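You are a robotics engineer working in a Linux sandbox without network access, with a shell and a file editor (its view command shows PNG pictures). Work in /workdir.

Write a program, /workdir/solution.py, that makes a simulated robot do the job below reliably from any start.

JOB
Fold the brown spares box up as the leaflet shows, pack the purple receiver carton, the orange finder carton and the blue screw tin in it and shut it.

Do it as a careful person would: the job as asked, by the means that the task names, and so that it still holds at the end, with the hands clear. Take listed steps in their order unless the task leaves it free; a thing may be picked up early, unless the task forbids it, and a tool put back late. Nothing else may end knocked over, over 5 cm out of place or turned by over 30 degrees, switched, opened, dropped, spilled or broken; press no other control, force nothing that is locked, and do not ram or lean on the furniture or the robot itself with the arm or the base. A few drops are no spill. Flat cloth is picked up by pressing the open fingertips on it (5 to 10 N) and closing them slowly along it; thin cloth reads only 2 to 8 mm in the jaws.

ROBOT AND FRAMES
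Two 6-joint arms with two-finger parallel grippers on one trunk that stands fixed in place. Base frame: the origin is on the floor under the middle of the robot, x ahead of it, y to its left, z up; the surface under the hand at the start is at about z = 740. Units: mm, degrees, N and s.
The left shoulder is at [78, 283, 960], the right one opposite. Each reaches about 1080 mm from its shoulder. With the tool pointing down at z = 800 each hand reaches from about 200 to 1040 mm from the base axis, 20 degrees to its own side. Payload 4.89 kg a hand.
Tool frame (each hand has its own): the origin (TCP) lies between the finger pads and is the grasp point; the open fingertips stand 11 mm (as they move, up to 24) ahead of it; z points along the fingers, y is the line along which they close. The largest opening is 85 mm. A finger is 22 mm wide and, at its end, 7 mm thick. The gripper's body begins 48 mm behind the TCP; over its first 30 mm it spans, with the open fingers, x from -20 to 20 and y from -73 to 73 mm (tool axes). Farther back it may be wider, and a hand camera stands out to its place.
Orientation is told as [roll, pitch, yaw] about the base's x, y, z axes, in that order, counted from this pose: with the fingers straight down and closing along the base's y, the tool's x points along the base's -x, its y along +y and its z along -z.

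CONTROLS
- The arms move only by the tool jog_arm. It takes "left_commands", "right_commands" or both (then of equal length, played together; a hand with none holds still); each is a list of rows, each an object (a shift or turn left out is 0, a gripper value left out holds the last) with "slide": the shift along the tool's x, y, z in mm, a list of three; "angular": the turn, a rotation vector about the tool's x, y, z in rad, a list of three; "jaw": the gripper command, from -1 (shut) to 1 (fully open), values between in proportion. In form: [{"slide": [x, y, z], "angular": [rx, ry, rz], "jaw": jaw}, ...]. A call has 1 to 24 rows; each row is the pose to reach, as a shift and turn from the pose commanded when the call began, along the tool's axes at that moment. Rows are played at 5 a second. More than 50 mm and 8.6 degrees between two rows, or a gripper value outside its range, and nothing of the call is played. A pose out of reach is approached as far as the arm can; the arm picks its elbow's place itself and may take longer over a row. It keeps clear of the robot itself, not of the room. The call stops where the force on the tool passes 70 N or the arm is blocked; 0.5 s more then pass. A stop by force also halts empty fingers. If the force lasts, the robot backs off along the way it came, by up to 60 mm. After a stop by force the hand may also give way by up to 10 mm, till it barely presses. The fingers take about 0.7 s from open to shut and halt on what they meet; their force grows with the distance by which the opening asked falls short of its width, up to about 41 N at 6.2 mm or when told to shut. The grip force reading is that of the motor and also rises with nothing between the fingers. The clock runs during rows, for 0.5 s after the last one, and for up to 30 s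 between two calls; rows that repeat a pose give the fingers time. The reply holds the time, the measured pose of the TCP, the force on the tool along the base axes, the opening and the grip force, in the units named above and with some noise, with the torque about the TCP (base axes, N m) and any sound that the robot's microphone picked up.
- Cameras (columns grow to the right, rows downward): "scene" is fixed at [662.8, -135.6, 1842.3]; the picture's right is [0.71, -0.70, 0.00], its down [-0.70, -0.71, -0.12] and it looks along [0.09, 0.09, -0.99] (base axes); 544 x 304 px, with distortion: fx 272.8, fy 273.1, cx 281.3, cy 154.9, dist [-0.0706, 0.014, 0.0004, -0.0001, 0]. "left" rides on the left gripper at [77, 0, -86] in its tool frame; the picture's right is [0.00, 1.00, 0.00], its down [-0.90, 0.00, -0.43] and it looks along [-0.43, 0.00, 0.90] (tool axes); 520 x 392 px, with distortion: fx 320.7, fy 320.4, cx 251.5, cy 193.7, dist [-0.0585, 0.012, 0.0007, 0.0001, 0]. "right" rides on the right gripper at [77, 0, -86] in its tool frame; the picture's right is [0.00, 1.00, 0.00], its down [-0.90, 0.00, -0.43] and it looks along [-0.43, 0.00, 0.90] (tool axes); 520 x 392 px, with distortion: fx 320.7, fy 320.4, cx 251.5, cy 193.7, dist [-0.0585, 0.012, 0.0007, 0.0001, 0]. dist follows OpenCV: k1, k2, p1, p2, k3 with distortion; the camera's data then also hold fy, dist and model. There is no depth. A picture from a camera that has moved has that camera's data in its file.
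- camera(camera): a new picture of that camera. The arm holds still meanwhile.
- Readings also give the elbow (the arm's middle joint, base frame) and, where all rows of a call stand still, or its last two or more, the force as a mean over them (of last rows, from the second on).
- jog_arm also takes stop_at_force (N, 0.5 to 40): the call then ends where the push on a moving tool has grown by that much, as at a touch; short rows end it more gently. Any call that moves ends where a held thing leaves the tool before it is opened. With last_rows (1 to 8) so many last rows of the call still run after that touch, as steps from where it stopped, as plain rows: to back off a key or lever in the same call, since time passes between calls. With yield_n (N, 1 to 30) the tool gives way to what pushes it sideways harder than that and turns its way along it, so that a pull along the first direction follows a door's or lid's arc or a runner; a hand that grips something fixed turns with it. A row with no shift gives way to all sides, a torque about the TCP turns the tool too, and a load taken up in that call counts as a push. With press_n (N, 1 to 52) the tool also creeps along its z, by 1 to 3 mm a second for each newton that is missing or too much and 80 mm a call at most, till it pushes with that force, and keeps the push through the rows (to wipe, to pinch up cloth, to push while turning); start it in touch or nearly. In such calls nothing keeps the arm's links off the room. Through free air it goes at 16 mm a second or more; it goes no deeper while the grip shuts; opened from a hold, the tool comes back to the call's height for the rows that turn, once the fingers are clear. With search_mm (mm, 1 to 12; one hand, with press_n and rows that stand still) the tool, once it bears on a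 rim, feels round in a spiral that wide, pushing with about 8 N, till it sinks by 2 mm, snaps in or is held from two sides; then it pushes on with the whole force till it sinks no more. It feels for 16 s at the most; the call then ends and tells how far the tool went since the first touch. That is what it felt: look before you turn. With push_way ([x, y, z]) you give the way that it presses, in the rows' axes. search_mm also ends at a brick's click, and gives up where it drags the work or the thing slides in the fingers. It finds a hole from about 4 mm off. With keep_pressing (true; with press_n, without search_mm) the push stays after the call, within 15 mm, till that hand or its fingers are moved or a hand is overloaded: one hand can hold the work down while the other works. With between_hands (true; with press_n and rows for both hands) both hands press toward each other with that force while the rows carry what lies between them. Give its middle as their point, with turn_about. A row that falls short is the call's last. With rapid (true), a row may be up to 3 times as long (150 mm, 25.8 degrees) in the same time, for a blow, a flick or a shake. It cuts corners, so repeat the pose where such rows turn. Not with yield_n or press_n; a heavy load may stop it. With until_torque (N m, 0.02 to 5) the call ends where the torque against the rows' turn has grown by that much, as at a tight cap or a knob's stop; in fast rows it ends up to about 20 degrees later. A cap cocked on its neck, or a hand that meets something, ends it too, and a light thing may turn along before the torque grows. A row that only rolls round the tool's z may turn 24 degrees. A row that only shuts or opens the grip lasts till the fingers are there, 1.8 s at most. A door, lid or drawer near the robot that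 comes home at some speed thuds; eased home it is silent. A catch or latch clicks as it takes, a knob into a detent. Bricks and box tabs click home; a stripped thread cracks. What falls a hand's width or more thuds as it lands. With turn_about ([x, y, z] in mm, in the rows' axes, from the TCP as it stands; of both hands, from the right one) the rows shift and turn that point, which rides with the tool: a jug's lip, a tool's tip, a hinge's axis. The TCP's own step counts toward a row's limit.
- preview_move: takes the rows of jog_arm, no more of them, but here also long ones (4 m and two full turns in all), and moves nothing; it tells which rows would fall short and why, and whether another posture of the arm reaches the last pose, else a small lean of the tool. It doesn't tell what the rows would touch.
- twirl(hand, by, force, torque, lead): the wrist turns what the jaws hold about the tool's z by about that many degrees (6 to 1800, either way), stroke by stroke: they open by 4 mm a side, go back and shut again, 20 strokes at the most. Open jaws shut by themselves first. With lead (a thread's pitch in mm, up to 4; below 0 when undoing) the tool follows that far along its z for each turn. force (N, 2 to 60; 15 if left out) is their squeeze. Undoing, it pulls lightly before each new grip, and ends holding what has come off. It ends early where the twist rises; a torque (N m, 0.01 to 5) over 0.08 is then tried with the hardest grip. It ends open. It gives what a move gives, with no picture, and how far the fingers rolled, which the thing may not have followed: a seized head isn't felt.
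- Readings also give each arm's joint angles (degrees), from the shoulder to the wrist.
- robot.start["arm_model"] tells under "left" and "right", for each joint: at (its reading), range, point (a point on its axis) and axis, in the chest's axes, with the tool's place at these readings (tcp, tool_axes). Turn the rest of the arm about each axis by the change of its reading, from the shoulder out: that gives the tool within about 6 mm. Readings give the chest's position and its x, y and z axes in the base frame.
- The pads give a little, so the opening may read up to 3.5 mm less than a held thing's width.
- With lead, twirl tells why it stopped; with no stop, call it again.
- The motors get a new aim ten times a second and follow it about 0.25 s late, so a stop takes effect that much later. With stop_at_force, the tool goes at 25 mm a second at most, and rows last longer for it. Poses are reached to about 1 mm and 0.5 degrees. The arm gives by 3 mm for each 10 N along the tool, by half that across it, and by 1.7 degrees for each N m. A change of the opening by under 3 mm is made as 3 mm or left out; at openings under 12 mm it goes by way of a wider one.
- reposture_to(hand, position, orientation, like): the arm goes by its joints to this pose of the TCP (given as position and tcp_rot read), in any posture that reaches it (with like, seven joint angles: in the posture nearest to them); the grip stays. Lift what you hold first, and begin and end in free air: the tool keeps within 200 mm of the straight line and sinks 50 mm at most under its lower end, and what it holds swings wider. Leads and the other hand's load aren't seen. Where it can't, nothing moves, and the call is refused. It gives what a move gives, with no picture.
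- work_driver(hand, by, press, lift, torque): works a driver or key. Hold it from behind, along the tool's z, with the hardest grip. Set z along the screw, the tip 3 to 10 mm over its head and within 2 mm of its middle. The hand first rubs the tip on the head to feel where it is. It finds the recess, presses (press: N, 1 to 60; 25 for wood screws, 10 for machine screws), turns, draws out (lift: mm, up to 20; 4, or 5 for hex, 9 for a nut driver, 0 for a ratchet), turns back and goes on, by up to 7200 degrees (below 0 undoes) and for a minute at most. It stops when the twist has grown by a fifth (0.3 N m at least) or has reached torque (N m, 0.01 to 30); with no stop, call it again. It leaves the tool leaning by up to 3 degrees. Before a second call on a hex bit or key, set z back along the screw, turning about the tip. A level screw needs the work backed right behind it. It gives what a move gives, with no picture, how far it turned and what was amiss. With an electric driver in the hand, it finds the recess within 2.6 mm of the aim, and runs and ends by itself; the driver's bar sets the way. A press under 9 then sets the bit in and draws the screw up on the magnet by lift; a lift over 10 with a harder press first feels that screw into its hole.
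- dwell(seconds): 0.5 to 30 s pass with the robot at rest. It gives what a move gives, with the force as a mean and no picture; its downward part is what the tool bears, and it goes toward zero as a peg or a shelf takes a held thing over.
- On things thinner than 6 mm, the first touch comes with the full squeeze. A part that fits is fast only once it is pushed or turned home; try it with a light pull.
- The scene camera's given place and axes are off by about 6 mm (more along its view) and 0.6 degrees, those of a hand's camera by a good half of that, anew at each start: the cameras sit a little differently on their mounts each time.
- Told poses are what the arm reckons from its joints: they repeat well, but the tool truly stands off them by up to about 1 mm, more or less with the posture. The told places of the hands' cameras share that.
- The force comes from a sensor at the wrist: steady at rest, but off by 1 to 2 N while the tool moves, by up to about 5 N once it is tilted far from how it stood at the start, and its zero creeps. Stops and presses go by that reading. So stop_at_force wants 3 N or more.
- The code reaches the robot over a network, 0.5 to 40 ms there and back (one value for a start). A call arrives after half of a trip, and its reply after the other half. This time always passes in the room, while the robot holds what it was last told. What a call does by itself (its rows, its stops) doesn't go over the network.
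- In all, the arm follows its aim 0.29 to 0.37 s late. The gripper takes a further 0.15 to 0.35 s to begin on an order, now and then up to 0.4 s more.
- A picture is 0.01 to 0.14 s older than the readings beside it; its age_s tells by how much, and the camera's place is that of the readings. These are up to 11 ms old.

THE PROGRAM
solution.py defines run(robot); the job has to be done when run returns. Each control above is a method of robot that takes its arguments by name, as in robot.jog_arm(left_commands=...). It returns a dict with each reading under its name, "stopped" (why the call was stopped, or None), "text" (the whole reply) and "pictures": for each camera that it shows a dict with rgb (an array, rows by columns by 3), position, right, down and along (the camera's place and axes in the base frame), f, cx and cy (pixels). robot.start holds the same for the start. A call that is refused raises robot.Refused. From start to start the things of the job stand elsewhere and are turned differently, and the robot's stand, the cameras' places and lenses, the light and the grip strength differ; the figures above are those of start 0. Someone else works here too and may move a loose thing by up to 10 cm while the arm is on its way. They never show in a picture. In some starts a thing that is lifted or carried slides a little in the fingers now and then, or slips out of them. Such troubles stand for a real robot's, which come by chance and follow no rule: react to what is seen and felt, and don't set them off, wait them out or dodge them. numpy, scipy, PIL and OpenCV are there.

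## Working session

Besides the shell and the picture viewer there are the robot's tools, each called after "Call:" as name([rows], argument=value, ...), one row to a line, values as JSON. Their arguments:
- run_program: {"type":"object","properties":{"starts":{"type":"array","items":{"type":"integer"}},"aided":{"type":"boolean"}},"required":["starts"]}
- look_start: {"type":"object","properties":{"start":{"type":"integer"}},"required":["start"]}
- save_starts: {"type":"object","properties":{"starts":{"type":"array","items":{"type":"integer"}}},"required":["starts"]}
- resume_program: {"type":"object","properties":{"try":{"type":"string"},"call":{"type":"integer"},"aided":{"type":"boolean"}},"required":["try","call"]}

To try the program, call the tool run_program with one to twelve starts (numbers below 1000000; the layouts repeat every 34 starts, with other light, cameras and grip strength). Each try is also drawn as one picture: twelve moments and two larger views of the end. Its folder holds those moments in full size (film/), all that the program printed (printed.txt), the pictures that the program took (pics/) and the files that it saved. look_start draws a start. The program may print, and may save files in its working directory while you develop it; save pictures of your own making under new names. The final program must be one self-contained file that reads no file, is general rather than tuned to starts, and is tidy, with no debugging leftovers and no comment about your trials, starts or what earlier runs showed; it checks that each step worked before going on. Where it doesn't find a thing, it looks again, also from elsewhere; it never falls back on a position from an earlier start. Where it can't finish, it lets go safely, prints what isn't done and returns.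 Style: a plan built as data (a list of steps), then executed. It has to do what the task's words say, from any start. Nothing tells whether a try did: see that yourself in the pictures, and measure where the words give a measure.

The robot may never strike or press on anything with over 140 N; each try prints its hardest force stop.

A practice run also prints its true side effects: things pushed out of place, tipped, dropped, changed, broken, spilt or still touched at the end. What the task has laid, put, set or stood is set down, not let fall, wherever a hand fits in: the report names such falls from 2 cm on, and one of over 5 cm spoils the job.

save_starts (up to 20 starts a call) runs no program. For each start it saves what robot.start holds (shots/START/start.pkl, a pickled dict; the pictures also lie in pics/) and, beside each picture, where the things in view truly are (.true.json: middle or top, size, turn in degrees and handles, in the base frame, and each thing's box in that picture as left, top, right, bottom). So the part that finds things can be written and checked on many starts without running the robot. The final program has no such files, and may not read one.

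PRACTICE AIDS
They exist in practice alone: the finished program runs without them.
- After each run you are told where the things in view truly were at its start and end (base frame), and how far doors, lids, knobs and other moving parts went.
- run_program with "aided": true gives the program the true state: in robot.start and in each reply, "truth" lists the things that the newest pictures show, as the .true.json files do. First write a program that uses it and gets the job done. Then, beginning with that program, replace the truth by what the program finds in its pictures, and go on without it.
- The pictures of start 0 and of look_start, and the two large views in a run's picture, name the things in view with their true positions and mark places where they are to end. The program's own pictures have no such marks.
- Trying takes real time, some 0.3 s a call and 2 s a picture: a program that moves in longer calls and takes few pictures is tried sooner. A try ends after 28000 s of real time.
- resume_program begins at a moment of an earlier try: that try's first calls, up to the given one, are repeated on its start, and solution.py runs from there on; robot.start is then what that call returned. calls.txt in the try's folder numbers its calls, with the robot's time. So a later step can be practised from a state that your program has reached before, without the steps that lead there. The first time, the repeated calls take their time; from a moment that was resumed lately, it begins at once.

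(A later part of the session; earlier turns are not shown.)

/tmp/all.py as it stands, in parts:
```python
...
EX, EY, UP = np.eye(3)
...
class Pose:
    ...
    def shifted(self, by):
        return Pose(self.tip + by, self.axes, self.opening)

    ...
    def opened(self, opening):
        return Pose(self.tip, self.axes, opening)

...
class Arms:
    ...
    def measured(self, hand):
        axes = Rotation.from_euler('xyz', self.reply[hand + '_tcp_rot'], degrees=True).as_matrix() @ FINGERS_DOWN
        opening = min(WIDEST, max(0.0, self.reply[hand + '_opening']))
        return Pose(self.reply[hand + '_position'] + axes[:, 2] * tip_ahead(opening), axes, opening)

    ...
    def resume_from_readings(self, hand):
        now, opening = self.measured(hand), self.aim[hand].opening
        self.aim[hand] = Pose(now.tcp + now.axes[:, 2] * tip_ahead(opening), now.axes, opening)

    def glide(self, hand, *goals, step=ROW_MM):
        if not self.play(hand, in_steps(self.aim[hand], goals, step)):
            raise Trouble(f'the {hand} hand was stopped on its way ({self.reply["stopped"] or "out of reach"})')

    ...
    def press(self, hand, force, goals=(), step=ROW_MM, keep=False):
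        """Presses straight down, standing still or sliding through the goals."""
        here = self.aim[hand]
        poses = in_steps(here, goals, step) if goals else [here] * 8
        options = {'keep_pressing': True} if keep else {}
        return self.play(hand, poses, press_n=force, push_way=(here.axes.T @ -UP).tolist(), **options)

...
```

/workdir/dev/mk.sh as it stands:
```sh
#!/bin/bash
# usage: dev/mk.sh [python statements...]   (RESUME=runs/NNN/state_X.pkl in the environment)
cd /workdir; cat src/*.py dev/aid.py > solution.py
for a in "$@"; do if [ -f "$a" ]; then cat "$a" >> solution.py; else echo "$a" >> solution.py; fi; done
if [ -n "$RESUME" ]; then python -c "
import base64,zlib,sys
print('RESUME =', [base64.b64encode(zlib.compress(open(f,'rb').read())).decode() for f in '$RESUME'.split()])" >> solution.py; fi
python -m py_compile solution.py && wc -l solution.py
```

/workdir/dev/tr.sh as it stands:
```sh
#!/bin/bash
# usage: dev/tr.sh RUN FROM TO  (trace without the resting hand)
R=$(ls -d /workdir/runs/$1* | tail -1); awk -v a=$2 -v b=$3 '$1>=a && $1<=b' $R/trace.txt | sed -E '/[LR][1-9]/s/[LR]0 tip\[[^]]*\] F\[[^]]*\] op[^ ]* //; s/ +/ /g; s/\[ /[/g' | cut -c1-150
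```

View /workdir/runs/070_start137/film.png

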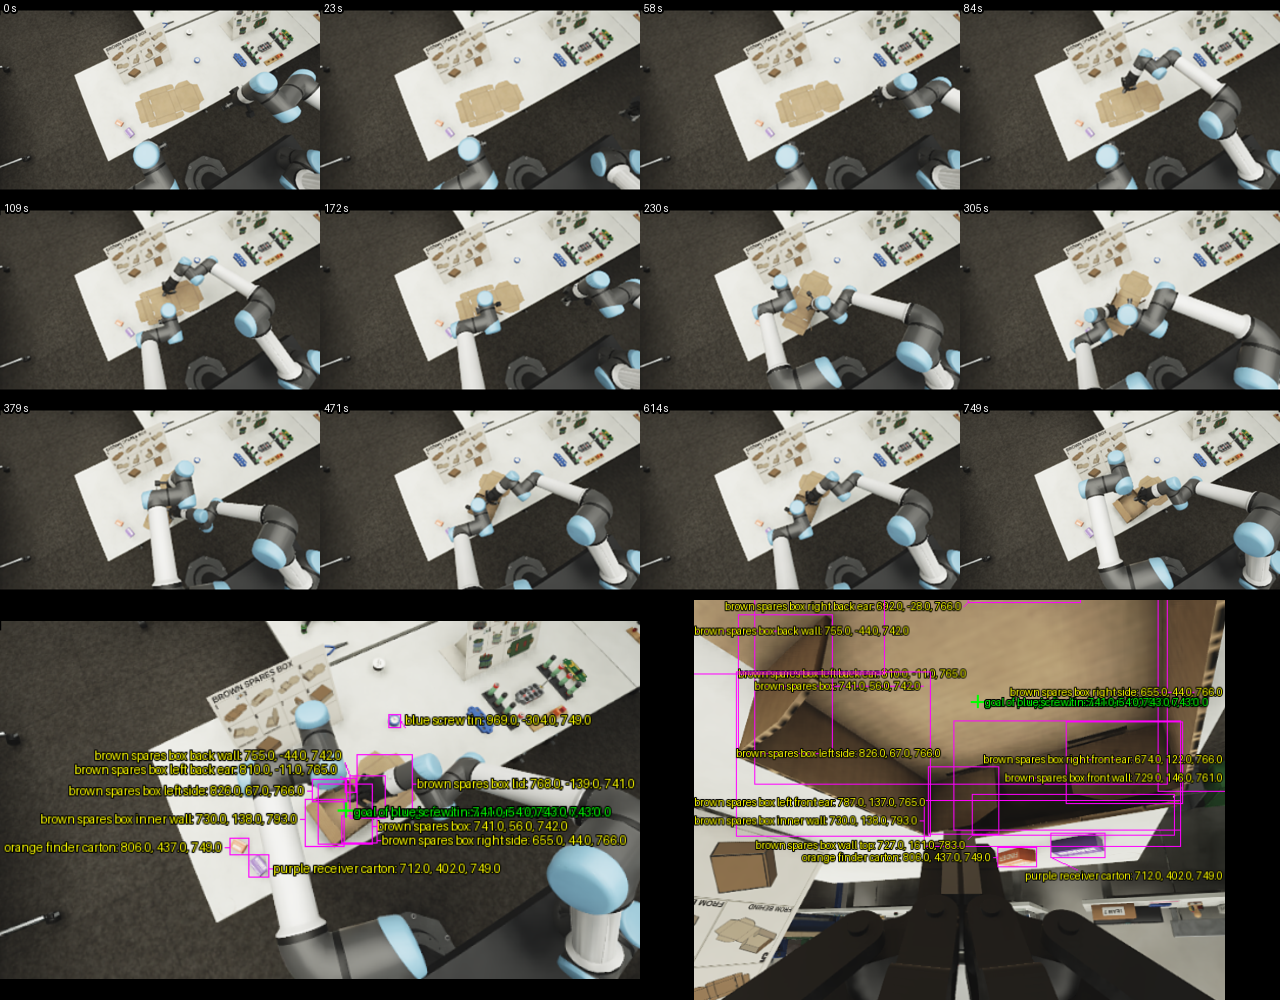

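```bash
cd /workdir && sed -i 's/cut -c1-150/cut -c1-${W:-150}/' dev/tr.sh; W=200 dev/tr.sh 070_start137 176 178; echo; W=200 dev/tr.sh 070_start141 185 232; echo;  W=200 dev/tr.sh 070_start166 187 232 | grep -v "^[0-9]* [0-9]*s [LR][0-9]* tip[^F]*F[^o]*op[^ ]* *$"
```

```text
176 435s L24 tip[-0.6 -61.6 57.2] F[4. -0.4 36.5] op0.0/23 front=89 inner=74 lfe=90 rfe=90 top=18
177 446s L0 tip[-0.7 -62.6 53.3] F[3.5 -0.4 32.8] op0.0/22 R0 tip[-6.8 29.7 9.8] F[-0.6 0.8 47.5] op0.0/23 secon=10 front=83 inner=41 lfe=89 ls=86 rfe=89 rs=86 top=67
178 448s L7 tip[-0.3 -124.9 118.6] F[-0.4 -0.3 -0.6] op0.0/26 front=48 inner=40 lfe=83 rfe=85 top=36

185 437s L4 tip[0.2 -196. 0.3] F[0.9 0.2 4.4] op0.0/22 
186 438s L4 tip[0.1 -189.8 0.1] F[-0.4 -7.6 6.5] op0.0/17 
187 439s L2 tip[0. -189.6 0.2] F[-0.3 -13.9 8. ] op0.0/17 
188 442s L11 tip[-0. -167.2 31.5] F[0.3 -7.1 3.9] op0.0/17 inner=44 top=13
189 444s L4 tip[-0.3 -199.5 31.1] F[-0.4 0.5 0.3] op0.0/22 inner=18 top=1
190 449s L24 tip[-0.4 -67.4 53.6] F[3.7 -12.7 34.9] op0.0/16 front=94 inner=20 lfe=125 ls=82 rfe=137 rs=83 top=62
191 460s L0 tip[-0.5 -67.1 53.1] F[3.7 -12. 34.2] op0.0/17 R0 tip[-8.8 49.5 9.9] F[-0.8 1.7 48.3] op0.0/17 secon=10 inner=15 lfe=128 rfe=129 rs=82 top=67
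192 462s L7 tip[-0.7 -127.2 118.9] F[0.2 0. -0.2] op0.0/22 front=54 inner=19 lfe=86 rfe=82 top=38
193 463s L4 tip[17.2 -5.2 194.8] F[0.3 -0. 0.4] op0.0/22 
194 464s L1 tip[17. -5.5 194.7] F[0.3 -0.6 0.3] op0.0/22 
196 469s L14 tip[0.5 -124.2 97.9] F[-1.6 0.8 -0.4] op80.4/0 
197 472s L8 tip[-0.1 -58.9 72.1] F[-0.4 -2.6 1.2] op75.1/1 front=86 lfe=89 rfe=89
198 473s L3 tip[0.4 -61.5 69.7] F[-1.1 -1.5 -0.1] op60.5/1 front=89 lfe=91 rfe=91 top=37
199 474s L4 tip[0.6 -66.1 63.4] F[-1.7 -0.9 1.8] op45.6/0 front=88
200 476s L5 tip[-0.1 -61.8 56.8] F[-1.6 -0.6 0.7] op45.6/0 inner=23 lfe=92 ls=83 rfe=92 rs=83 top=48
201 477s L4 tip[0.5 -59.8 49.6] F[-1.7 -0.4 1.9] op42.7/1 inner=31 lfe=94 ls=84 rfe=94 rs=84 top=59
202 479s L4 tip[0.4 -60.2 41.2] F[0.8 0.2 2.8] op40.1/1 inner=38 lfe=92 ls=87 rfe=92 rs=87 top=72
203 481s L4 tip[0.1 -61.8 33.7] F[0.1 0.3 3.9] op35.5/0 STOP front=90 inner=37 lfe=93 ls=89 rfe=93 rs=89 top=86
204 482s L1 tip[0.1 -62.2 32.6] F[-0.3 0. 3.7] op35.5/1 top=88
205 483s L4 tip[-0.1 -63.9 24.8] F[1.2 0.7 4.5] op31.9/1 inner=40 lfe=91 ls=90 rfe=91 rs=90 top=97
206 485s L5 tip[0.7 -63.3 5.5] F[-0.3 2.4 1.8] op32.4/1 inner=53 lfe=90 rfe=90
207 487s L3 tip[-0.1 -66.2 6.5] F[1.2 -1.2 -0.1] op25.9/3 front=89 inner=68 top=92
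208 489s L3 tip[-0.1 -68. 6.7] F[-1.1 0.6 -5.6] op23.3/7 inner=75 top=88
209 491s L3 tip[-0. -71.4 9.7] F[-0.6 -1.6 -6. ] op16.1/3 inner=96 top=74
210 492s L3 tip[0. -72.2 11.3] F[-0.3 2.6 -4.9] op14.4/10 inner=100 top=72
211 494s L3 tip[0.1 -74.8 11.6] F[1.2 3.4 -7.4] op9.1/18 front=90 inner=109 top=71
212 495s L4 tip[0.1 -74.7 11.2] F[0.7 -3.4 18.6] op9.1/18 inner=105 top=75
213 497s L4 tip[-0.1 -74.7 10.9] F[3.4 -6.8 20. ] op9.1/18 inner=102 top=78
214 499s L6 tip[0.4 -74.2 79.9] F[-0.1 -1. -0.5] op30.5/0 inner=100
215 501s L8 tip[38.2 -1.2 244.9] F[0.7 0. -0.1] op0.0/22 
216 502s L1 tip[38. -1.2 244.8] F[0.4 -0.2 0.1] op0.0/22 
218 504s R4 tip[-6.7 42.3 14.2] F[-0.4 -1.4 0. ] op0.0/21 
219 505s R2 tip[-6.4 42.5 89.8] F[-0.3 -2. -0.3] op0.0/22 
220 508s R11 tip[396.1 101.4 199.1] F[0.6 -0.7 0.3] op0.0/22 
221 510s L1 tip[37.7 18.5 264.9] F[-0.3 0.1 -1.1] op0.0/21 
222 510s L1 tip[37.8 18.5 264.8] F[-0.1 0.2 -0.7] op0.0/22 
224 513s L7 tip[-0.2 -73. 79.5] F[0.6 0.8 -0.4] op0.0/22 
225 514s L1 tip[-0.1 -72.8 60.6] F[0.1 0.2 0.4] op0.0/22 
226 515s L4 tip[-0.1 -72.7 52.3] F[-0.5 0.2 1.1] op0.0/17 stop_=4.0 STOP inner=98 top=81
227 517s L8 tip[-0.1 -71.5 51.1] F[0.7 -1. 13. ] op0.0/18 press=15 inner=94 top=85
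228 520s L8 tip[0.1 -71.3 50.7] F[1.7 -4.6 27.7] op0.0/17 press=30 front=91 inner=88 top=91
229 521s L5 tip[0.2 -73.3 76.8] F[-0.3 0.1 -0.2] op0.0/21 front=89
230 523s L7 tip[38.6 19.8 264.9] F[0.8 0.3 -1.8] op0.0/22 
231 524s L1 tip[38.5 19.4 265.2] F[0.5 0.7 -1.3] op0.0/22 

189 427s L11 tip[0.4 -169.6 38.7] F[1.4 -14.2 11.5] op0.0/19 inner=42 top=10
190 428s L4 tip[0.2 -197.2 30.9] F[0.1 0.3 0.1] op0.0/23 front=1 inner=17 top=0
191 434s L24 tip[0.5 -66.7 53.4] F[8.8 -1.8 31.2] op0.0/18 front=92 inner=24 lfe=109 ls=85 rfe=109 rs=85 top=66
192 444s L0 tip[0.1 -66.3 52.3] F[6.4 -2.1 29.5] op0.0/18 R0 tip[4.1 43.2 10.4] F[-0.6 3.3 48.5] op0.0/18 secon=10 front=91 inner=14 lfe=110 ls=88 rfe=110 rs=88 top=77
193 446s L7 tip[0.3 -123.5 118.8] F[0.2 0.4 -0.1] op0.0/23 front=52 inner=18 lfe=86 rfe=86 top=43
198 458s L8 tip[0.3 -58.6 71.3] F[0.3 -3.7 2.2] op74.8/1 front=84 lfe=89 rfe=89
199 459s L3 tip[0.4 -60.7 68.6] F[-0. -2.5 0.1] op60.4/1 front=87
201 463s L5 tip[0.3 -60.7 54.5] F[-0.4 -1.2 1.5] op45.6/0 front=86 inner=21 top=54
202 464s L5 tip[0. -59.2 48.4] F[-0.2 -0.4 2. ] op42.8/0 front=87 inner=26 top=66
203 466s L4 tip[0.1 -59.3 40.1] F[0.6 -0.6 3. ] op40.0/0 front=88 inner=32 lfe=90 rfe=90 top=80
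204 467s L4 tip[-0.3 -61.1 31.7] F[0.2 0. 3.4] op35.2/1 front=89 inner=34 lfe=91 ls=90 rfe=91 rs=90 top=93
205 469s L4 tip[-0.1 -62.5 24.3] F[0.6 1.8 4.4] op32.8/1 inner=41 lfe=90 rfe=90 top=97
206 470s L5 tip[-0.6 -61.4 5.3] F[-0.3 2.3 2.2] op32.8/2 inner=52
207 472s L3 tip[-0.3 -64.2 4.7] F[-2.4 1.3 -0.2] op27.6/4 inner=61
208 474s L3 tip[-0.1 -66.2 4.9] F[-2. 3.2 -3.1] op23.6/8 inner=74 top=89
209 475s L3 tip[0.5 -69.8 8.4] F[-1.5 3.5 -4.8] op17.2/3 inner=94 top=76
210 477s L3 tip[0.4 -70.7 9.5] F[-0.4 3.5 -5.2] op14.8/8 inner=100 top=72
211 478s L3 tip[0.1 -73.7 10.2] F[0.8 2.8 -9.2] op9.2/9 front=90 inner=110 top=70
212 480s L4 tip[-0.1 -73.7 8.5] F[6.3 6. 11.9] op9.2/10 inner=100 top=80
214 483s L6 tip[-0.1 -72.2 79.1] F[0.2 -0.2 -0.6] op29.6/0 inner=99
227 508s R4 tip[0.5 -72.1 52.8] F[-0.5 1. 0.8] op0.0/18 stop_=4.0 STOP inner=98
228 510s R8 tip[0.5 -72.9 52. ] F[-0.9 3.6 13.6] op0.0/18 press=15 back=-1 front=89 inner=94 top=86
229 513s R8 tip[0.6 -75.4 51.1] F[-0.2 3.5 27.5] op0.0/18 press=30 inner=84 tilt=3 top=95
230 514s R5 tip[0.5 -72.2 74.6] F[-0.5 0.9 -0.8] op0.0/23 back=0 tilt=0
```

```bash
cd /workdir && cat src/45_eyes.py; sed -n 335,352p src/60_steps.py
```

```text
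# ---------------------------------------------------------------- looking

STANDS = ((330, 400, 380), (640, 150, 400), (620, 480, 380))
CLEAR_VIEW = turn(EY, 14)


def visible_share(eye, axes, points, centres, radii):
    """The share of the points that a hand camera sees past these balls."""
    rays = points - eye
    length = np.linalg.norm(rays, axis=1)
    local = rays @ axes @ turn(EY, -25.5)
    in_frame = (abs(local[:, 0]) < 0.57 * local[:, 2]) & (abs(local[:, 1]) < 0.75 * local[:, 2])
    away = np.linalg.norm(centres - eye, axis=1)
    along = rays / length[:, None] @ (centres - eye).T
    between = (away > radii + 20) & (along > 0) & (along < length[:, None])
    hidden = between & (away ** 2 - along ** 2 < (radii + 4) ** 2)
    return float(np.mean(in_frame & ~hidden.any(1)))


class Eyes:
    """Finds the things, and measures the box's place and folds."""

    def __init__(self, bench, items):
        self.bench, self.arms, self.items = bench, bench.arms, items
        self.mounts = {camera: np.zeros(8) for camera in MOUNT_SPREAD}

    def picture(self, camera):
        arms = self.arms
        if camera in HANDS:
            arms.play(camera, [arms.aim[camera]])
            if norm(arms.measured(camera).tcp - arms.aim[camera].tcp) > 1.5:
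                arms.resume_from_readings(camera)
        data = arms.robot.camera(camera=camera)['pictures'][camera]
        return Picture(camera, data, self.mounts[camera], [arms.posture(hand, arms.measured(hand)) for hand in HANDS])

    def view(self, hand, target, eye, point_sets, facings=range(0, 360, 30)):
        """A picture from the hand's camera, from the place near the eye that shows the points best."""
        bench, arms = self.bench, self.arms
        other, things, card = arms.posture(OTHER[hand]), bench.things(), bench.card()
        spin = arms.posture(hand).spin
        shifts = [vec(0, 0, 0)] + [level(a) * r for r in (50, 120) for a in range(0, 360, 60)]
        choices = []
        for shift, rise, facing in itertools.product(shifts, (0, 70), facings):
            at = eye + shift + UP * rise
            axes = tool_axes(target - at, level(facing)) @ CLEAR_VIEW
            pose = Pose(at + axes @ (UP * tip_ahead(0) - CAMERA_AT), axes)
            posture = arms.posture(hand, pose)
            centres, radii = posture.centres, posture.radii
            if posture.possible(5) and (bench.holder is None or posture.gap_to(other.centres, other.radii) > ARM_GAP) \
                    and min(gap_between(centres, radii, things), gap_between(centres, radii, card)) > 25:
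                if bench.holder:
                    centres, radii = np.vstack([centres, other.centres]), np.hstack([radii, other.radii])
                seen = np.mean([visible_share(at, axes, points, centres, radii) for points in point_sets])
                choices.append((100 * seen - norm(shift) / 5 - rise / 12 - abs(posture.spin - spin) / 10, pose))
        for _, pose in sorted(choices, key=lambda choice: -choice[0])[:12]:
            if bench.holder is None or bench.route(hand, pose):
                bench.travel(hand, pose, [pose.shifted((target - pose.tip) * 0.6)])
                return self.picture(hand)
        raise Trouble(f'the {hand} hand finds no place to look from')

    def overviews(self):
        """Pictures of the whole table, with the arms in one place after another."""
        bench, arms = self.bench, self.arms
        bench.let_go()
        for x, y, z in STANDS:
            for hand, s in sorted(HANDS.items(), key=lambda pair: -pair[1] * arms.aim[pair[0]].tip[1]):
                stand = Pose(vec(x, s * y, TABLE + z), leaning(level(180 - s * 20)))
                if bench.fixtures:
                    bench.travel(hand, stand)
                else:
                    arms.glide(hand, arms.aim[hand].opened(0).at_height(max(stand.tip[2], arms.aim[hand].tip[2])))
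                    arms.glide(hand, *arms.swing(hand, arms.aim[hand], stand))
            for camera in MOUNT_SPREAD:
                yield self.picture(camera)

    # the box

    def find_box(self, picture, guesses=({},)):
        """Searches the whole table for the box, in each of the guessed shapes."""
        evidence, found = picture.colour(CARD_HUE), []
        for guess in guesses:
            state = {**self.bench.state, **guess}
            score, place = picture.search(evidence, box_marks(state), (700, 0), 550, 10, range(0, 360, 4))
            found.append((score, {**state, **place}))
        score, state = max(found, key=lambda result: result[0])
        if score > 0.55:
            self.bench.state.update(BOX.fit([picture], state, reaches=(8, 4))[0])
        return score > 0.55

    def measure(self, picture, scans, guesses=({},)):
        """Updates the box's place, and the folds named in scans, from a picture; tells whether the model fits it."""
        results = []
        for guess in guesses:
            known = {**self.bench.state, **guess}
            _, place = picture.search(picture.colour(CARD_HUE), box_marks(known), (known['x'], known['y']), 140, 5,
                                      known['yaw'] + np.arange(-39, 40, 3))
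            free = {name: 10 if name in scans else 1.5 for name in PANELS if name in scans or known[name]}
            starts = [BOX.fit([picture], state, reaches=(12,))[0] for state in (known, {**known, **place})]
            for state in starts[:1 if apart(*starts) < 3 else 2]:
                for name, (low, high) in scans.items():
                    state[name] = BOX.scan(picture, state, name, np.arange(low, high + 1, 2.0))
                results.append(BOX.fit([picture], state, free, reaches=(6, 3)))
                if scans:
                    results.append(BOX.fit([picture], state, dict.fromkeys(free, 0.5), reaches=(6, 3)))
        state, match = max(results, key=lambda result: result[1])
        if match > 0.55:
            self.bench.state.update(state)
        return match > 0.55

    def view_box(self, hand, target, eye, names=()):
        box, state = self.bench.box, self.bench.state
        point_sets = [box(box_points(state)[::25])] + [box(box_points(state, [name])[::3]) for name in list(names)[:1]]
        return self.view(hand, box(target), box(eye), point_sets)

    def look(self, hand, target=None, eye=None, scans=None, guesses=({},)):
        """Measures the box with a hand's camera; if that fails, from higher up, and then after finding it anew."""
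        scans, target = scans or {}, vec(0, 30, 0) if target is None else target
        eye = target + UP * 320 if eye is None else eye
        if self.bench.state['back'] > 5 and not self.bench.contents:
            guesses = [{**guess, 'tilted': tilted} for guess in guesses for tilted in (False, True)]
        for attempt in range(3):
            if attempt == 2 and not any(self.find_box(picture, guesses) for picture in self.overviews()):
                break
            if self.measure(self.view_box(hand, target, eye + UP * 70 * min(attempt, 1), scans), scans, guesses):
                return
        raise Trouble('the box is not where and as it should be')

    # the other things

    def unexplained(self, picture):
        """The part of a picture that neither the box nor the leaflet covers."""
        leaflet = [picture.project(points) for name, points in self.bench.fixtures.items() if name == 'leaflet']
        return (1 - BOX.cover(picture, self.bench.state)) * (1 - picture.cover(leaflet))

    def find_leaflet(self, picture):
        evidence = picture.colour(CARD_HUE, 0.04) * (1 - BOX.cover(picture, self.bench.state))
        score, place = picture.search(evidence, LEAFLET_MARKS, (750, 0), 750, 8, range(0, 360, 4))
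        if score > 0.5:
            _, place = picture.search(cv2.GaussianBlur(evidence, (0, 0), 2.5), LEAFLET_MARKS, (place['x'], place['y']),
                                      30, 3, place['yaw'] + np.arange(-8, 9))
            self.bench.fixtures['leaflet'] = place_of(place)(LEAFLET_POINTS)
        return score > 0.5

    def find_item(self, item, picture, near=None, span=130):
        """The item's place if the picture shows it, near the given point or anywhere on the table."""
        evidence = picture.colour(item.hue, item.least)
        if near is None:
            top = picture.cover([picture.project(self.table_points())])
            leaflet = picture.cover([picture.project(self.bench.fixtures['leaflet'])])
            score, place = picture.search(evidence * top * (1 - leaflet), item.marks, (650, 0), 600, 4, item.yaws)
        else:
            score, place = picture.search(evidence, item.marks, near, span, 2, item.yaws)
        return place if score > 0.6 else None

    def table_points(self):
        grid = on_grid((650, 0), 30, 20.0, TABLE).reshape(-1, 3)
        return grid[self.bench.inside_table(grid) > -20]

    def chart(self, picture):
        """Outlines the table and notes whatever else lies on it; tells whether the picture shows enough of it."""
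        bench = self.bench
        grid = on_grid(bench.box.origin, 170, 4.0, TABLE)
        pixels, rest = picture.project(grid), self.unexplained(picture) * picture.open
        bare = np.uint8(sample(picture.bare(0.62) * rest, pixels) > 0.6)
        bare = cv2.morphologyEx(bare, cv2.MORPH_OPEN, np.ones((4, 4)))
        blank = cv2.dilate(np.uint8(sample(BOX.cover(picture, bench.state), pixels) > 0.5), np.ones((7, 7)))
        labels = cv2.connectedComponents(bare | blank, connectivity=4)[1]
        top = (labels == labels[170, 170]) & (bare > 0)
        if top.sum() < 3000:
            return False
        bench.table = ConvexHull(grid[top][:, :2]).equations
        other = sample((1 - picture.bare()) * cv2.erode(rest, np.ones((5, 5))), pixels) > 0.8
        spots = grid[other & (bench.inside_table(grid) > 20)][::2]
        bench.fixtures['clutter'] = np.vstack([spots + UP * z for z in (5, 30, 55)])
        return True

    def calibrate(self, overview):
        """Finds how far the cameras are off, from views of the flat blank: high and low, and both ways round."""
        bench, pictures, match = self.bench, [overview], 0
        for height, y, hands in ((400, 60, HANDS), (200, 110, reversed(HANDS))):
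            for hand, facing in itertools.product(hands, (0, 180)):
                target, card = bench.box(vec(0, y, 0)), bench.box(box_points({})[::25])
                near, facings = card[cdist(card, [target])[:, 0] < height], bench.box.yaw + facing + vec(0, -30, 30)
                with contextlib.suppress(Trouble):
                    pictures.append(self.view(hand, target, target + UP * height, [near], facings))
                    if len(pictures) == 2:
                        self.measure(pictures[-1], {})
            state, match = BOX.fit(pictures, bench.state, mounts=self.mounts, reaches=(14, 9, 5, 3))
            bench.state.update(state)
        return match > 0.6

    def survey(self):
        """Finds the blank, the leaflet, the table and the things to pack, and calibrates the cameras."""
        bench = self.bench
        for _ in range(3):
            overview = next((picture for picture in self.overviews()
                             if self.find_box(picture) and self.find_leaflet(picture)), None)
            if overview is None:
                raise Trouble('the flat box and its leaflet are not to be seen')
            if self.calibrate(overview) and self.find_leaflet(overview) and self.chart(overview):
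                break
        else:
            raise Trouble('the cameras do not agree on where the box lies')
        self.find_items(self.items, [overview])
        clutter, places = bench.fixtures['clutter'], [(state['x'], state['y']) for state in bench.items.values()]
        bench.fixtures['clutter'] = clutter[cdist(clutter[:, :2], places).min(1) > 60]

    def find_items(self, items, pictures=()):
        missing = list(items)
        for picture in itertools.chain(pictures, self.overviews()):
            for item in list(missing):
                place = self.find_item(item, picture)
                if place:
                    self.bench.items[item] = place
                    missing.remove(item)
            if not missing:
                return
        raise Trouble(f'the {missing[0].name} is not to be seen')
            raise Trouble('the fingertip misses the top of the front wall')
        arms.press(hand, 15)
        arms.press(hand, 30)
        self.height = arms.measured(hand).tip[2] - TABLE
        arms.lift_off(hand, 40)

    def worked(self, state):
        return state['front'] >= 80 and self.height < 53.5


class BackWall(Step):
    """With the lid held flat, a shut fingertip swings the tray up by its front wall until the ears meet the back wall.
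    The box then stays tilted, so the lid's wings and flap can be folded against the table."""

    label = 'fold the back wall up'
    outcome, scans, mishaps = {'back': 41, 'tilted': True}, {'back': (0, 80)}, [{'back': 0}]
    target, eye = vec(0, 60, 0), vec(0, 20, 400)
```

```bash
cd /workdir && W=200 dev/tr.sh 070_start137 224 266 | grep -v "^[0-9]* [0-9]*s [LR][0-9]* tip[^F]*F[^o]*op0[^ ]* *$"; cat src/30_vision.py
```

```text
227 534s L14 tip[0.9 -125.9 94.5] F[2. 1.1 -0.6] op80.0/0 
228 536s L8 tip[0.9 -58. 72. ] F[2.5 -1. -1.2] op75.6/1 front=83 lfe=89 rfe=89
229 538s L3 tip[0.9 -60.7 69.1] F[2.9 -0.3 -3. ] op60.8/1 front=86
230 539s L4 tip[0.7 -65.2 63.3] F[2.2 -0.4 -2.4] op45.3/0 
231 541s L5 tip[1.2 -61.2 55.6] F[1. -1.5 -2.4] op45.3/0 front=84
232 542s L5 tip[0.6 -60. 49. ] F[-0.3 -1.7 -1.5] op42.5/1 
233 544s L4 tip[0.7 -59.8 41.3] F[-0.9 -1.5 1.1] op40.0/1 front=86 inner=73 top=44
234 545s L4 tip[0.6 -61.8 32.5] F[0.4 -0.9 1.7] op35.3/1 inner=82 top=50
235 547s L4 tip[0.8 -63.3 24.8] F[-0.1 -0.3 1.5] op32.5/2 inner=92 top=51
236 549s L5 tip[0.9 -62.5 6.7] F[-0.4 -1. 1.9] op30.1/2 front=88 inner=96 lfe=90 rfe=90 top=57
237 550s L3 tip[1.1 -65.3 6.4] F[0.9 1.6 -2.2] op24.5/2 inner=104 top=56
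238 551s L3 tip[0.3 -66.9 9. ] F[0.3 1.5 -1.4] op19.5/1 front=89 inner=110
239 553s L3 tip[0.8 -70.1 11.4] F[-0.1 2.1 -0.9] op17.7/2 front=90 inner=112 top=59
240 554s L3 tip[1.1 -71.5 11.8] F[-0.3 2.6 -2. ] op12.1/2 inner=117 top=60
241 556s L3 tip[1. -72.2 13.3] F[-1. 7.1 -5. ] op9.3/4 inner=119
242 558s L4 tip[0.5 -71.9 5.6] F[-0.3 6.1 4.7] op9.3/19 inner=116 top=63
243 559s L4 tip[0.6 -72.1 4.3] F[-1.5 4.8 2.2] op9.3/33 top=64
244 561s L6 tip[0.7 -73.3 80.4] F[0.2 -0.3 0.2] op30.1/0 front=52 inner=69 lfe=88 rfe=88 top=39
248 566s L7 tip[0.9 -120.2 101.7] F[2.1 0.6 -1. ] op80.0/0 
249 568s L8 tip[1. -58.6 72.2] F[2.4 -0.2 -1. ] op75.3/1 front=74 lfe=89 rfe=89
250 570s L3 tip[0.9 -60.9 69.3] F[2.3 -0. -2.8] op60.8/1 front=77
251 572s L4 tip[0.5 -65.1 63.3] F[2.4 0.1 -1.1] op45.0/1 front=78
252 573s L5 tip[0.9 -61.1 55.9] F[1.8 -1.1 -1.9] op45.0/1 front=76
253 575s L5 tip[0.5 -59.6 49.4] F[1. -1.5 -0.9] op45.0/0 front=75
254 576s L4 tip[0.3 -59.8 41.4] F[-0.6 -1.5 0.9] op40.0/1 front=78 inner=79 top=44
255 578s L4 tip[0.9 -61.3 33.5] F[0.5 0.3 3. ] op37.5/1 front=83 inner=91 top=45
256 580s L4 tip[1. -63.1 24.6] F[-0.2 2.8 0.9] op32.5/1 front=87 inner=103 lfe=90 rfe=90 top=47
257 581s L5 tip[1. -62.5 6.9] F[0.2 1.2 0.7] op31.9/1 front=88 inner=104 top=57
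258 582s L3 tip[1.2 -65.1 6.8] F[-0.3 2.7 -2.1] op26.4/1 front=89 inner=111 top=56
259 584s L3 tip[0.8 -68. 9.1] F[-0.3 2.4 -1.5] op20.8/1 front=90 inner=118 top=57
260 585s L3 tip[0.9 -69.3 10. ] F[0.2 4.3 -3.4] op16.7/2 front=91 inner=120 top=59
261 586s L3 tip[0.9 -68.4 10.7] F[-1.3 14.6 -8.5] op13.9/7 
262 587s L3 tip[1.2 -68.9 11.4] F[-1.6 18.2 -11.6] op10.5/9 front=90
263 589s L4 tip[1. -68.7 9.3] F[1.3 14.5 10.8] op9.9/7 inner=117 top=63
264 590s L4 tip[0.8 -68. 9.3] F[1. 11.4 10.1] op9.3/33 inner=116 top=64
265 592s L6 tip[0.9 -73.2 80.8] F[0.1 -0.5 -0.8] op30.1/0 front=52 inner=71 lfe=88 rfe=88 top=38


# ---------------------------------------------------------------- seeing

CARD_HUE = -56.0
# How far a camera may be off its told place: a turn and a shift on its mount, and a tilt of the arm that bears it.
MOUNT_SPREAD = {'scene': vec(0.6, 0.6, 0.6, 5, 5, 8, 0.001, 0.001),
                **dict.fromkeys(HANDS, vec(0.4, 0.4, 0.4, 3, 3, 7, 0.25, 0.25))}
TCP_IN_CAMERA = vec(0, 32, 110)


def sample(image, pixels):
    """The image at these pixels, interpolated; zero outside it."""
    flat = np.float32(pixels).reshape(-1, pixels.shape[-2], 2)
    values = cv2.remap(np.float32(image), flat, None, cv2.INTER_LINEAR, borderValue=0)
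    return values.reshape(pixels.shape[:-1] + image.shape[2:])


def on_grid(centre, count, cell, z):
    """A square of points, count cells to each side of the centre; rows run along y."""
    x, y = np.meshgrid(*(middle + cell * np.arange(-count, count + 1) for middle in centre[:2]))
    return np.dstack([x, y, np.full_like(x, z)])


class Picture:
    """A picture in tones of the table's white, with its camera and the parts that the arms leave open."""

    def __init__(self, camera, data, mount_error, postures):
        self.camera, self.lens = camera, data['dist']
        self.focal, self.middle = vec(data['f'], data['fy']), vec(data['cx'], data['cy'])
        self.told = Frame(np.column_stack([data['right'], data['down'], data['along']]), data['position'])
        self.correct(mount_error)
        rgb = np.float32(data['rgb']) + 6
        weakest = rgb.min(2)
        tone = rgb / np.median(rgb[weakest >= np.percentile(weakest, 92)], 0)
        self.light = tone.min(2)
        self.chroma = cv2.GaussianBlur(tone[..., ::2] - tone[..., 1:2], (0, 0), 0.6)
        self.strength = np.linalg.norm(self.chroma, axis=2)
        self.open = np.ones(weakest.shape, np.float32)
        for posture in postures:
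            for centre, radius in zip(posture.centres, posture.radii):
                depth = self.frame.local(centre)[2]
                if depth > radius + 10:
                    u, v = np.int32(self.project(centre))
                    cv2.circle(self.open, (int(u), int(v)), int(self.focal[0] * (radius / depth + 0.015)), 0, -1)

    def correct(self, mount_error):
        on_mount, of_arm = Rotation.from_rotvec([mount_error[:3], (*mount_error[6:], 0)], degrees=True).as_matrix()
        pivot = self.told(TCP_IN_CAMERA)
        self.frame = Frame(of_arm, pivot - of_arm @ pivot).then(self.told).then(Frame(on_mount, mount_error[3:6]))

    def project(self, points):
        local = self.frame.local(points)
        x, y = np.moveaxis(np.clip(local[..., :2] / np.maximum(local[..., 2:], 1), -4, 4), -1, 0)
        k1, k2, p1, p2, k3 = self.lens
        r = np.minimum(x * x + y * y, 2.5)
        gain = 1 + r * (k1 + r * (k2 + r * k3))
        return np.stack([x * gain + 2 * p1 * x * y + p2 * (r + 2 * x * x),
                         y * gain + 2 * p2 * x * y + p1 * (r + 2 * y * y)], -1) * self.focal + self.middle

    def colour(self, hue, least=0.0):
        """From 0 to 1, how clearly each pixel has this hue."""
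        along, aside = self.chroma @ level(hue)[:2], self.chroma @ level(hue + 90)[:2]
        return np.float32(np.clip((along - 1.8 * abs(aside) - least) / (0.08 - least / 2), 0, 1))

    def bare(self, light=0.55):
        return np.float32((self.light > light) & (self.strength < 0.06))

    def dark(self):
        """The floor beyond the table's edge."""
        return np.float32((self.light < 0.36) & (self.strength < 0.045))

    def cover(self, parts):
        """The pixels that these convex sets of points cover."""
        mask = np.zeros(self.light.shape, np.float32)
        for pixels in parts:
            cv2.fillConvexPoly(mask, cv2.convexHull(np.int32(pixels.reshape(-1, 2) * 16)), 1, shift=4)
        return mask

    def search(self, evidence, marks, centre, span, cell, yaws):
        """Slides marks (x, y, height, weight) over the table; gives the score and place of their best match."""
        inner = round(span / cell)
        margin = math.ceil(np.hypot(marks[:, 0], marks[:, 1]).max() / cell) + 1
        heights = np.round(marks[:, 2] / cell) * cell
        layers = {z: sample((2 * evidence - 1) * self.open,
                            self.project(on_grid(centre, inner + margin, cell, TABLE + z))) for z in set(heights)}
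        best, size = (-math.inf, None), 2 * inner + 1
        for yaw in yaws:
            shifts = margin + np.int32(np.round(marks[:, :3] @ turn(UP, yaw).T / cell))
            total = sum(np.float32(weight) * layers[z][row:row + size, column:column + size]
                        for (column, row, _), z, weight in zip(shifts, heights, marks[:, 3]))
            _, score, _, (column, row) = cv2.minMaxLoc(total)
            if score > best[0]:
                best = score, {'x': centre[0] + (column - inner) * cell, 'y': centre[1] + (row - inner) * cell,
                               'yaw': float(yaw)}
        return best


def marks_of(inside, outside):
    """Marks for a search that scores 1 if all inside points show the colour and no outside point does."""
    return np.vstack([np.column_stack([points, np.full(len(points), sign / (2 * len(points)))])
                      for points, sign in ((np.array(inside), 1), (np.array(outside), -1))])


def box_marks(state):
    card = box_points(state)
    grid = on_grid((0, 65), 14, 20.0, 0).reshape(-1, 3)
    away = (cdist(grid[:, :2], card[:, :2]) - 0.4 * card[:, 2]).min(1)
    return marks_of(card[::len(card) // 130], grid[(away > 8) & (away < 32)])


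Outline = collections.namedtuple('Outline', 'face piece points normals brighter expected')


class Body:
    """A thing made of flat plates. Its state holds x, y, yaw and the angles of its folds."""

    def __init__(self, outlines, thickness):
        self.faces, self.spans, following = {}, {}, []
        for name, outline in outlines.items():
            loop = along_outline(outline, 6)
            self.faces[name] = np.array([np.column_stack([loop, np.full(len(loop), z)]) for z in (0, thickness)])
            self.spans[name] = slice(len(following), len(following) + len(loop))
            following += list(len(following) + np.roll(np.arange(len(loop)), -1))
        self.following = np.array(following)

    def rims(self, picture, state):
        """The pixels of the plates' lower and upper rims."""
        frames = panel_frames(state)
        return picture.project(place_of(state)(np.hstack([frames[name](face) for name, face in self.faces.items()])))

    def cover(self, picture, state):
        rims = self.rims(picture, state)
        return picture.cover(rims[:, span] for span in self.spans.values())

    def edges(self, picture, state):
        """The middles, normals and lengths of the rims' short pieces in the picture."""
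        rims = self.rims(picture, state)
        along = (rims[:, self.following] - rims).mean(0)
        length = np.linalg.norm(along, axis=1) + 1e-9
        return (rims + rims[:, self.following]) / 2, along[:, ::-1] * (1, -1) / length[:, None], length

    def outline(self, picture, state, reach):
        """Finds the body's outline against table and floor, within some pixels of where the state puts it."""
        middles, normals, length = self.edges(picture, state)
        piece = np.tile(np.arange(len(length)), 2)
        normals = np.vstack([normals, -normals])
        face = (middles[:, piece] * normals).sum(2).argmax(0)
        points = middles[face, piece]
        beyond = points[:, None] + normals[:, None] * vec(2.5, 5)[:, None]
        free = sample((1 - self.cover(picture, state)) * picture.open, beyond).min(1) > 0.9
        face, piece, points, normals = (part[free & (length[piece] > 0.8)] for part in (face, piece, points, normals))
        if not len(points):
            return Outline(face, piece, points, normals, np.zeros(0), 0)
        offsets = np.arange(-reach, reach + 0.1, 0.5)

        def profile(image, shift):
            return sample(image, points[:, None] + normals[:, None] * (offsets + shift)[:, None])

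        brighter = np.round(profile(picture.bare() - picture.dark(), 3))
        coloured = np.max([profile(picture.strength, -depth) for depth in (1.5, 3.5, 6)], 0) > 0.07
        rise = (profile(picture.light, 0.8) - profile(picture.light, -0.8)) * brighter * coloured
        peak = (rise / (1 + 0.5 * abs(offsets) / reach)).argmax(1)
        weights = np.maximum(rise - 0.4 * rise.max(1, keepdims=True), 0) * (abs(offsets - offsets[peak, None]) < 1.6)
        found = (rise.max(1) > 0.06) & (weights.sum(1) > 0)
        points = points + normals * (weights @ offsets / (weights.sum(1) + 1e-9))[:, None]
        brighter = brighter[np.arange(len(peak)), peak]
        return Outline(*(part[found] for part in (face, piece, points, normals, brighter)), len(found))

    def fit(self, pictures, state, free=None, mounts=None, reaches=(10, 5, 3)):
        """Fits the place, the free folds and, if given, the cameras' mount errors to the outlines.

        Returns the new state and the least share of a picture's expected outline that was found to match."""
        spread = {'x': 15, 'y': 15, 'yaw': 5, **(free or {})}
        cameras = sorted({picture.camera for picture in pictures}) if mounts else []

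        def unpacked(values):
            for camera, error in zip(cameras, values[len(spread) + len(pictures):].reshape(-1, 8)):
                mounts[camera] = error * MOUNT_SPREAD[camera]
                for picture in pictures:
                    if picture.camera == camera:
                        picture.correct(mounts[camera])
            return {**state, **{key: state[key] + spread[key] * value for key, value in zip(spread, values)}}

        def misses(values):
            now = unpacked(values)
            return [((self.edges(picture, now)[0][seen.face, seen.piece] - seen.points) * seen.normals).sum(1)
                    + 0.3 * glare * seen.brighter
                    for picture, seen, glare in zip(pictures, outlines, values[len(spread):])]

        def residuals(values):
            miss = np.hstack(misses(values)) / (0.25 * reach)
            return np.hstack([np.sign(miss) * np.sqrt(np.log1p(miss ** 2)), values])

        values = np.hstack([np.zeros(len(spread) + len(pictures))]
                           + [mounts[camera] / MOUNT_SPREAD[camera] for camera in cameras])
        for reach in reaches:
            outlines = [self.outline(picture, unpacked(values), reach) for picture in pictures]
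            values = least_squares(residuals, values, max_nfev=12, ftol=1e-4).x
        return unpacked(values), min(np.count_nonzero(abs(miss) < 1.5) / max(15, outline.expected)
                                     for miss, outline in zip(misses(values), outlines))

    def scan(self, picture, state, name, angles):
        """The angle of one fold that best explains the card's colour, its rims and the flutes in its cut edges."""
        evidence = (picture.colour(CARD_HUE) - picture.bare() - picture.dark()) * picture.open
        shade = cv2.GaussianBlur(np.log(picture.light), (0, 0), 0.8)
        slope = np.dstack([cv2.Sobel(shade, -1, 1, 0), cv2.Sobel(shade, -1, 0, 1)]) / 8
        flutes = np.minimum(np.sqrt(abs(cv2.cornerMinEigenVal(shade, 5))) / 0.05, 1)
        flutes *= cv2.blur(picture.colour(CARD_HUE), (5, 5)) > 0.3
        span = self.spans[name]

        def score(angle):
            trial = {**state, name: angle}
            middles, normals, length = self.edges(picture, trial)
            sharp = np.minimum(abs((sample(slope, middles[:, span]) * normals[span]).sum(2)).max(0) / 0.12, 1)
            fluted, seen = (sample(image, middles[:, span].mean(0)) for image in (flutes, picture.open))
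            rims = (sharp + 3 * fluted - 0.75) * seen @ length[span]
            return float((self.cover(picture, trial) * evidence).sum()) / 8 + rims

        return float(max(angles, key=score))


BOX = Body({name: panel[3] for name, panel in PANELS.items()}, CARD)


class Item:
    """A thing to pack: its size, its hue, and how far from its middle that hue shows from above."""

    def __init__(self, name, size, hue, least=0.0, round_=False):
        self.name, self.size, self.hue, self.least, self.round = name, vec(*size), hue, least, round_
        half = self.size[:2] / 2
        if round_:
            self.shape = np.array([half * level(a)[:2] for a in range(0, 360, 15)])
        else:
            self.shape = half * np.array([(1, -1), (1, 1), (-1, 1), (-1, -1)])
        self.body = Body({'floor': self.shape}, size[2])
        rim = along_outline(self.shape, 9)
        inside, outside = (np.column_stack([rim * (half + by) / half, np.full(len(rim), z)])
                           for by, z in ((-3, size[2] - 3), (14, 0)))
        self.marks = marks_of(inside, np.vstack([outside, [(0, 0, size[2])] * 4]) if round_ else outside)
        self.yaws = [0] if round_ else range(0, 180, 10)
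        self.points = panel_points(self.shape) + UP * (size[2] - CARD / 2)


# The leaflet is a wedge; its frame has the origin in the middle of its lower edge and y towards its back.
LEAFLET_SLOPE = vec(0, 150, 260)
LEAFLET_MARKS = marks_of(
    *([EX * x + LEAFLET_SLOPE * up for up, row in rows for x in row] for rows in (
        ((0.74, (-165, -140, -52, 51, 150)), (0.455, (-155, -47, 56, 138, 168)), (0.157, (-116, -86, 88, 118))),
        ((0.86, (-150, -50, 50, 150)), (0.6, (-150, -100, 0, 100)), (0.45, (-98, 5)),
         (0.16, (-180, -25, 25, 180)), (0.32, (-150, -100, 0))))))
LEAFLET_POINTS = np.array([vec(x, y, 8) + LEAFLET_SLOPE * k
                           for x in np.linspace(-225, 225, 27) for k in np.linspace(0, 1, 19)
                           for y in np.linspace(-12, 200 - 190 * k, 5 if abs(x) > 220 else 2)])
```

```bash
cd /workdir && ls runs/070_start137/*.pkl; cat > /tmp/p.py <<'E'
def execute(bench, eyes, plan):
    arms = bench.arms; hand = 'left'
    arms.aim[hand] = arms.measured(hand).opened(8)
    here = arms.aim[hand]
    arms.glide(hand, *[here.opened(0)] * 4)
    for f in (15, 25, 35, 45, 52):
        arms.press(hand, f)
    arms.resume_from_readings(hand)
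    loose = arms.aim[hand].opened(30).shifted(UP * 3)
    arms.glide(hand, *[loose] * 4, loose.shifted(UP * 70))
E
RESUME=runs/070_start137/state_181.pkl dev/mk.sh /tmp/p.py
```

```text
runs/070_start137/dumps.pkl
runs/070_start137/state_100.pkl
runs/070_start137/state_106.pkl
runs/070_start137/state_124.pkl
runs/070_start137/state_141.pkl
runs/070_start137/state_157.pkl
runs/070_start137/state_181.pkl
runs/070_start137/state_203.pkl
runs/070_start137/state_209.pkl
runs/070_start137/state_218.pkl
runs/070_start137/state_247.pkl
runs/070_start137/state_268.pkl
runs/070_start137/state_303.pkl
runs/070_start137/state_333.pkl
runs/070_start137/state_35.pkl
runs/070_start137/state_59.pkl
2089 solution.py
```

Call:
resume_program(try="070_start137", call=241, aided=true)

```text
start 137: the program ran to its end; ended at 576 s after 11 calls; force stops 0; side effects: none; picture: runs/071_start137/film.png
truly, at the start (base frame, mm): brown spares box middle [782.0, 115.0, 741.0], turned 171.0 degrees; purple receiver carton middle [712.0, 402.0, 749.0], turned -167.0 degrees; brown spares box inside top [781.0, 113.0, 743.0], turned 171.0 degrees; orange finder carton middle [806.0, 437.0, 749.0], turned 35.0 degrees; blue screw tin middle [969.0, -304.0, 749.0], turned 26.0 degrees; brown spares box right lid wing middle [650.0, -65.0, 741.0], turned to 0.0 degrees (shut 90.0, open 0.0); brown spares box right front ear middle [689.0, 234.0, 741.0], turned to -0.0 degrees (shut 90.0, open 0.0); brown spares box lid flap middle [735.0, -168.0, 741.0], turned to 0.0 degrees (shut 90.0, open 0.0); brown spares box right side middle [672.0, 133.0, 741.0], turned to 0.0 degrees (shut 90.0, open 0.0); brown spares box lid middle [750.0, -79.0, 741.0], turned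 to 0.0 degrees (shut 90.0, open 0.0); brown spares box right back ear middle [656.0, 34.0, 741.0], turned to 0.0 degrees (shut 90.0, open 0.0); brown spares box wall top middle [802.0, 242.0, 741.0], turned to -0.0 degrees (shut 90.0, open 0.0); brown spares box inner wall middle [807.0, 268.0, 741.0], turned to 0.0 degrees (shut 90.0, open 0.0); brown spares box front wall middle [798.0, 215.0, 741.0], turned to -0.0 degrees (shut 90.0, open 0.0); brown spares box back wall middle [765.0, 16.0, 741.0], turned to -0.0 degrees (shut 90.0, open 0.0); brown spares box left lid wing middle [848.0, -98.0, 741.0], turned to 0.0 degrees (shut 90.0, open 0.0)
truly, at the end (base frame, mm): brown spares box middle [745.0, 113.0, 742.0], turned -143.0 degrees; purple receiver carton middle [712.0, 402.0, 749.0], turned -167.0 degrees; brown spares box inside top [746.0, 112.0, 743.0], turned -143.0 degrees; orange finder carton middle [806.0, 437.0, 749.0], turned 35.0 degrees; blue screw tin middle [969.0, -304.0, 749.0], turned 26.0 degrees; brown spares box wall top middle [700.0, 172.0, 791.0], turned to 70.6 degrees (shut 90.0, open 0.0); brown spares box right back ear middle [743.0, 17.0, 765.0], turned to 84.0 degrees (shut 90.0, open 0.0); brown spares box left back ear middle [838.0, 89.0, 765.0], turned to 84.4 degrees (shut 90.0, open 0.0); brown spares box back wall middle [805.0, 33.0, 741.0], turned to -0.0 degrees (shut 90.0, open 0.0); brown spares box inner wall middle [703.0, 169.0, 768.0], turned to 108.1 degrees (shut 90.0, open 0.0); brown spares box front wall middle [698.0, 175.0, 766.0], turned to 89.8 degrees (shut 90.0, open 0.0); brown spares box right side middle [676.0, 61.0, 766.0], turned to 90.5 degrees (shut 90.0, open 0.0); brown spares box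 left side middle [813.0, 166.0, 766.0], turned to 90.4 degrees (shut 90.0, open 0.0); brown spares box left front ear middle [746.0, 206.0, 765.0], turned to 89.6 degrees (shut 90.0, open 0.0); brown spares box right front ear middle [655.0, 138.0, 765.0], turned to 89.6 degrees (shut 90.0, open 0.0); brown spares box lid middle [863.0, -43.0, 741.0], turned to 0.0 degrees (shut 90.0, open 0.0)
truly, parts that move: brown spares box right lid wing turns from 90 (shut) to 0 (open) degrees: 0 at the start, 0 to 0 on the way, 0 at the end; brown spares box right front ear turns from 90 (shut) to 0 (open) degrees: -0 at the start, -62.1 to 167.2 on the way, 89.6 at the end; brown spares box lid flap turns from 90 (shut) to 0 (open) degrees: 0 at the start, 0 to 0 on the way, 0 at the end; brown spares box right side turns from 90 (shut) to 0 (open) degrees: 0 at the start, 0 to 155.6 on the way, 90.5 at the end; brown spares box lid turns from 90 (shut) to 0 (open) degrees: 0 at the start, 0 to 0.1 on the way, 0 at the end; brown spares box right back ear turns from 90 (shut) to 0 (open) degrees: 0 at the start, -62.1 to 165.1 on the way, 84 at the end; brown spares box wall top turns from 90 (shut) to 0 (open) degrees: -0 at the start, -0 to 74.4 on the way, 70.6 at the end; brown spares box inner wall turns from 90 (shut) to 0 (open) degrees: 0 at the start, 0 to 119.2 on the way, 108.1 at the end
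```

```bash
cd /workdir; W=200 dev/tr.sh 071 0 999
```

```text
182 557s L4 tip[2.9 -75.7 13.6] F[0.2 8.8 -0.1] op9.3/33 front=90 inner=119 lbe=84 lfe=90 ls=90 rbe=84 rfe=90 rs=90 top=60
183 560s L8 tip[2.8 -75.7 13.6] F[3.9 3.5 13.9] op9.3/33 press=15 top=61
184 562s L8 tip[2.8 -75.7 13.6] F[4.2 0.3 24.2] op9.3/33 press=25 
185 564s L8 tip[2.8 -75.7 13.5] F[5.3 -2.4 33.7] op9.3/33 press=35 inner=118 top=62
186 566s L8 tip[2.8 -75.7 13.1] F[7.1 -4.9 43.6] op9.3/33 press=45 inner=114 top=66
187 569s L8 tip[2.1 -75.7 8.6] F[7.5 -4.8 48.7] op9.3/33 press=52 inner=106 top=74
188 570s L6 tip[1.9 -77.8 58.5] F[-0.1 -0.2 -0.2] op30.1/0 inner=108 top=71
189 572s L4 tip[2.5 -78. 59.1] F[-0.1 -0.2 -0.4] op44.0/0 
190 574s L5 tip[1.7 -78. 129. ] F[0.1 -0.5 -0.4] op44.0/0 
191 575s R4 tip[-0.2 23.4 12.8] F[-1.1 -3. 1.9] op0.0/25 
192 576s R2 tip[-3. 26.1 89.8] F[-1.4 -2.7 1. ] op0.0/25 
```

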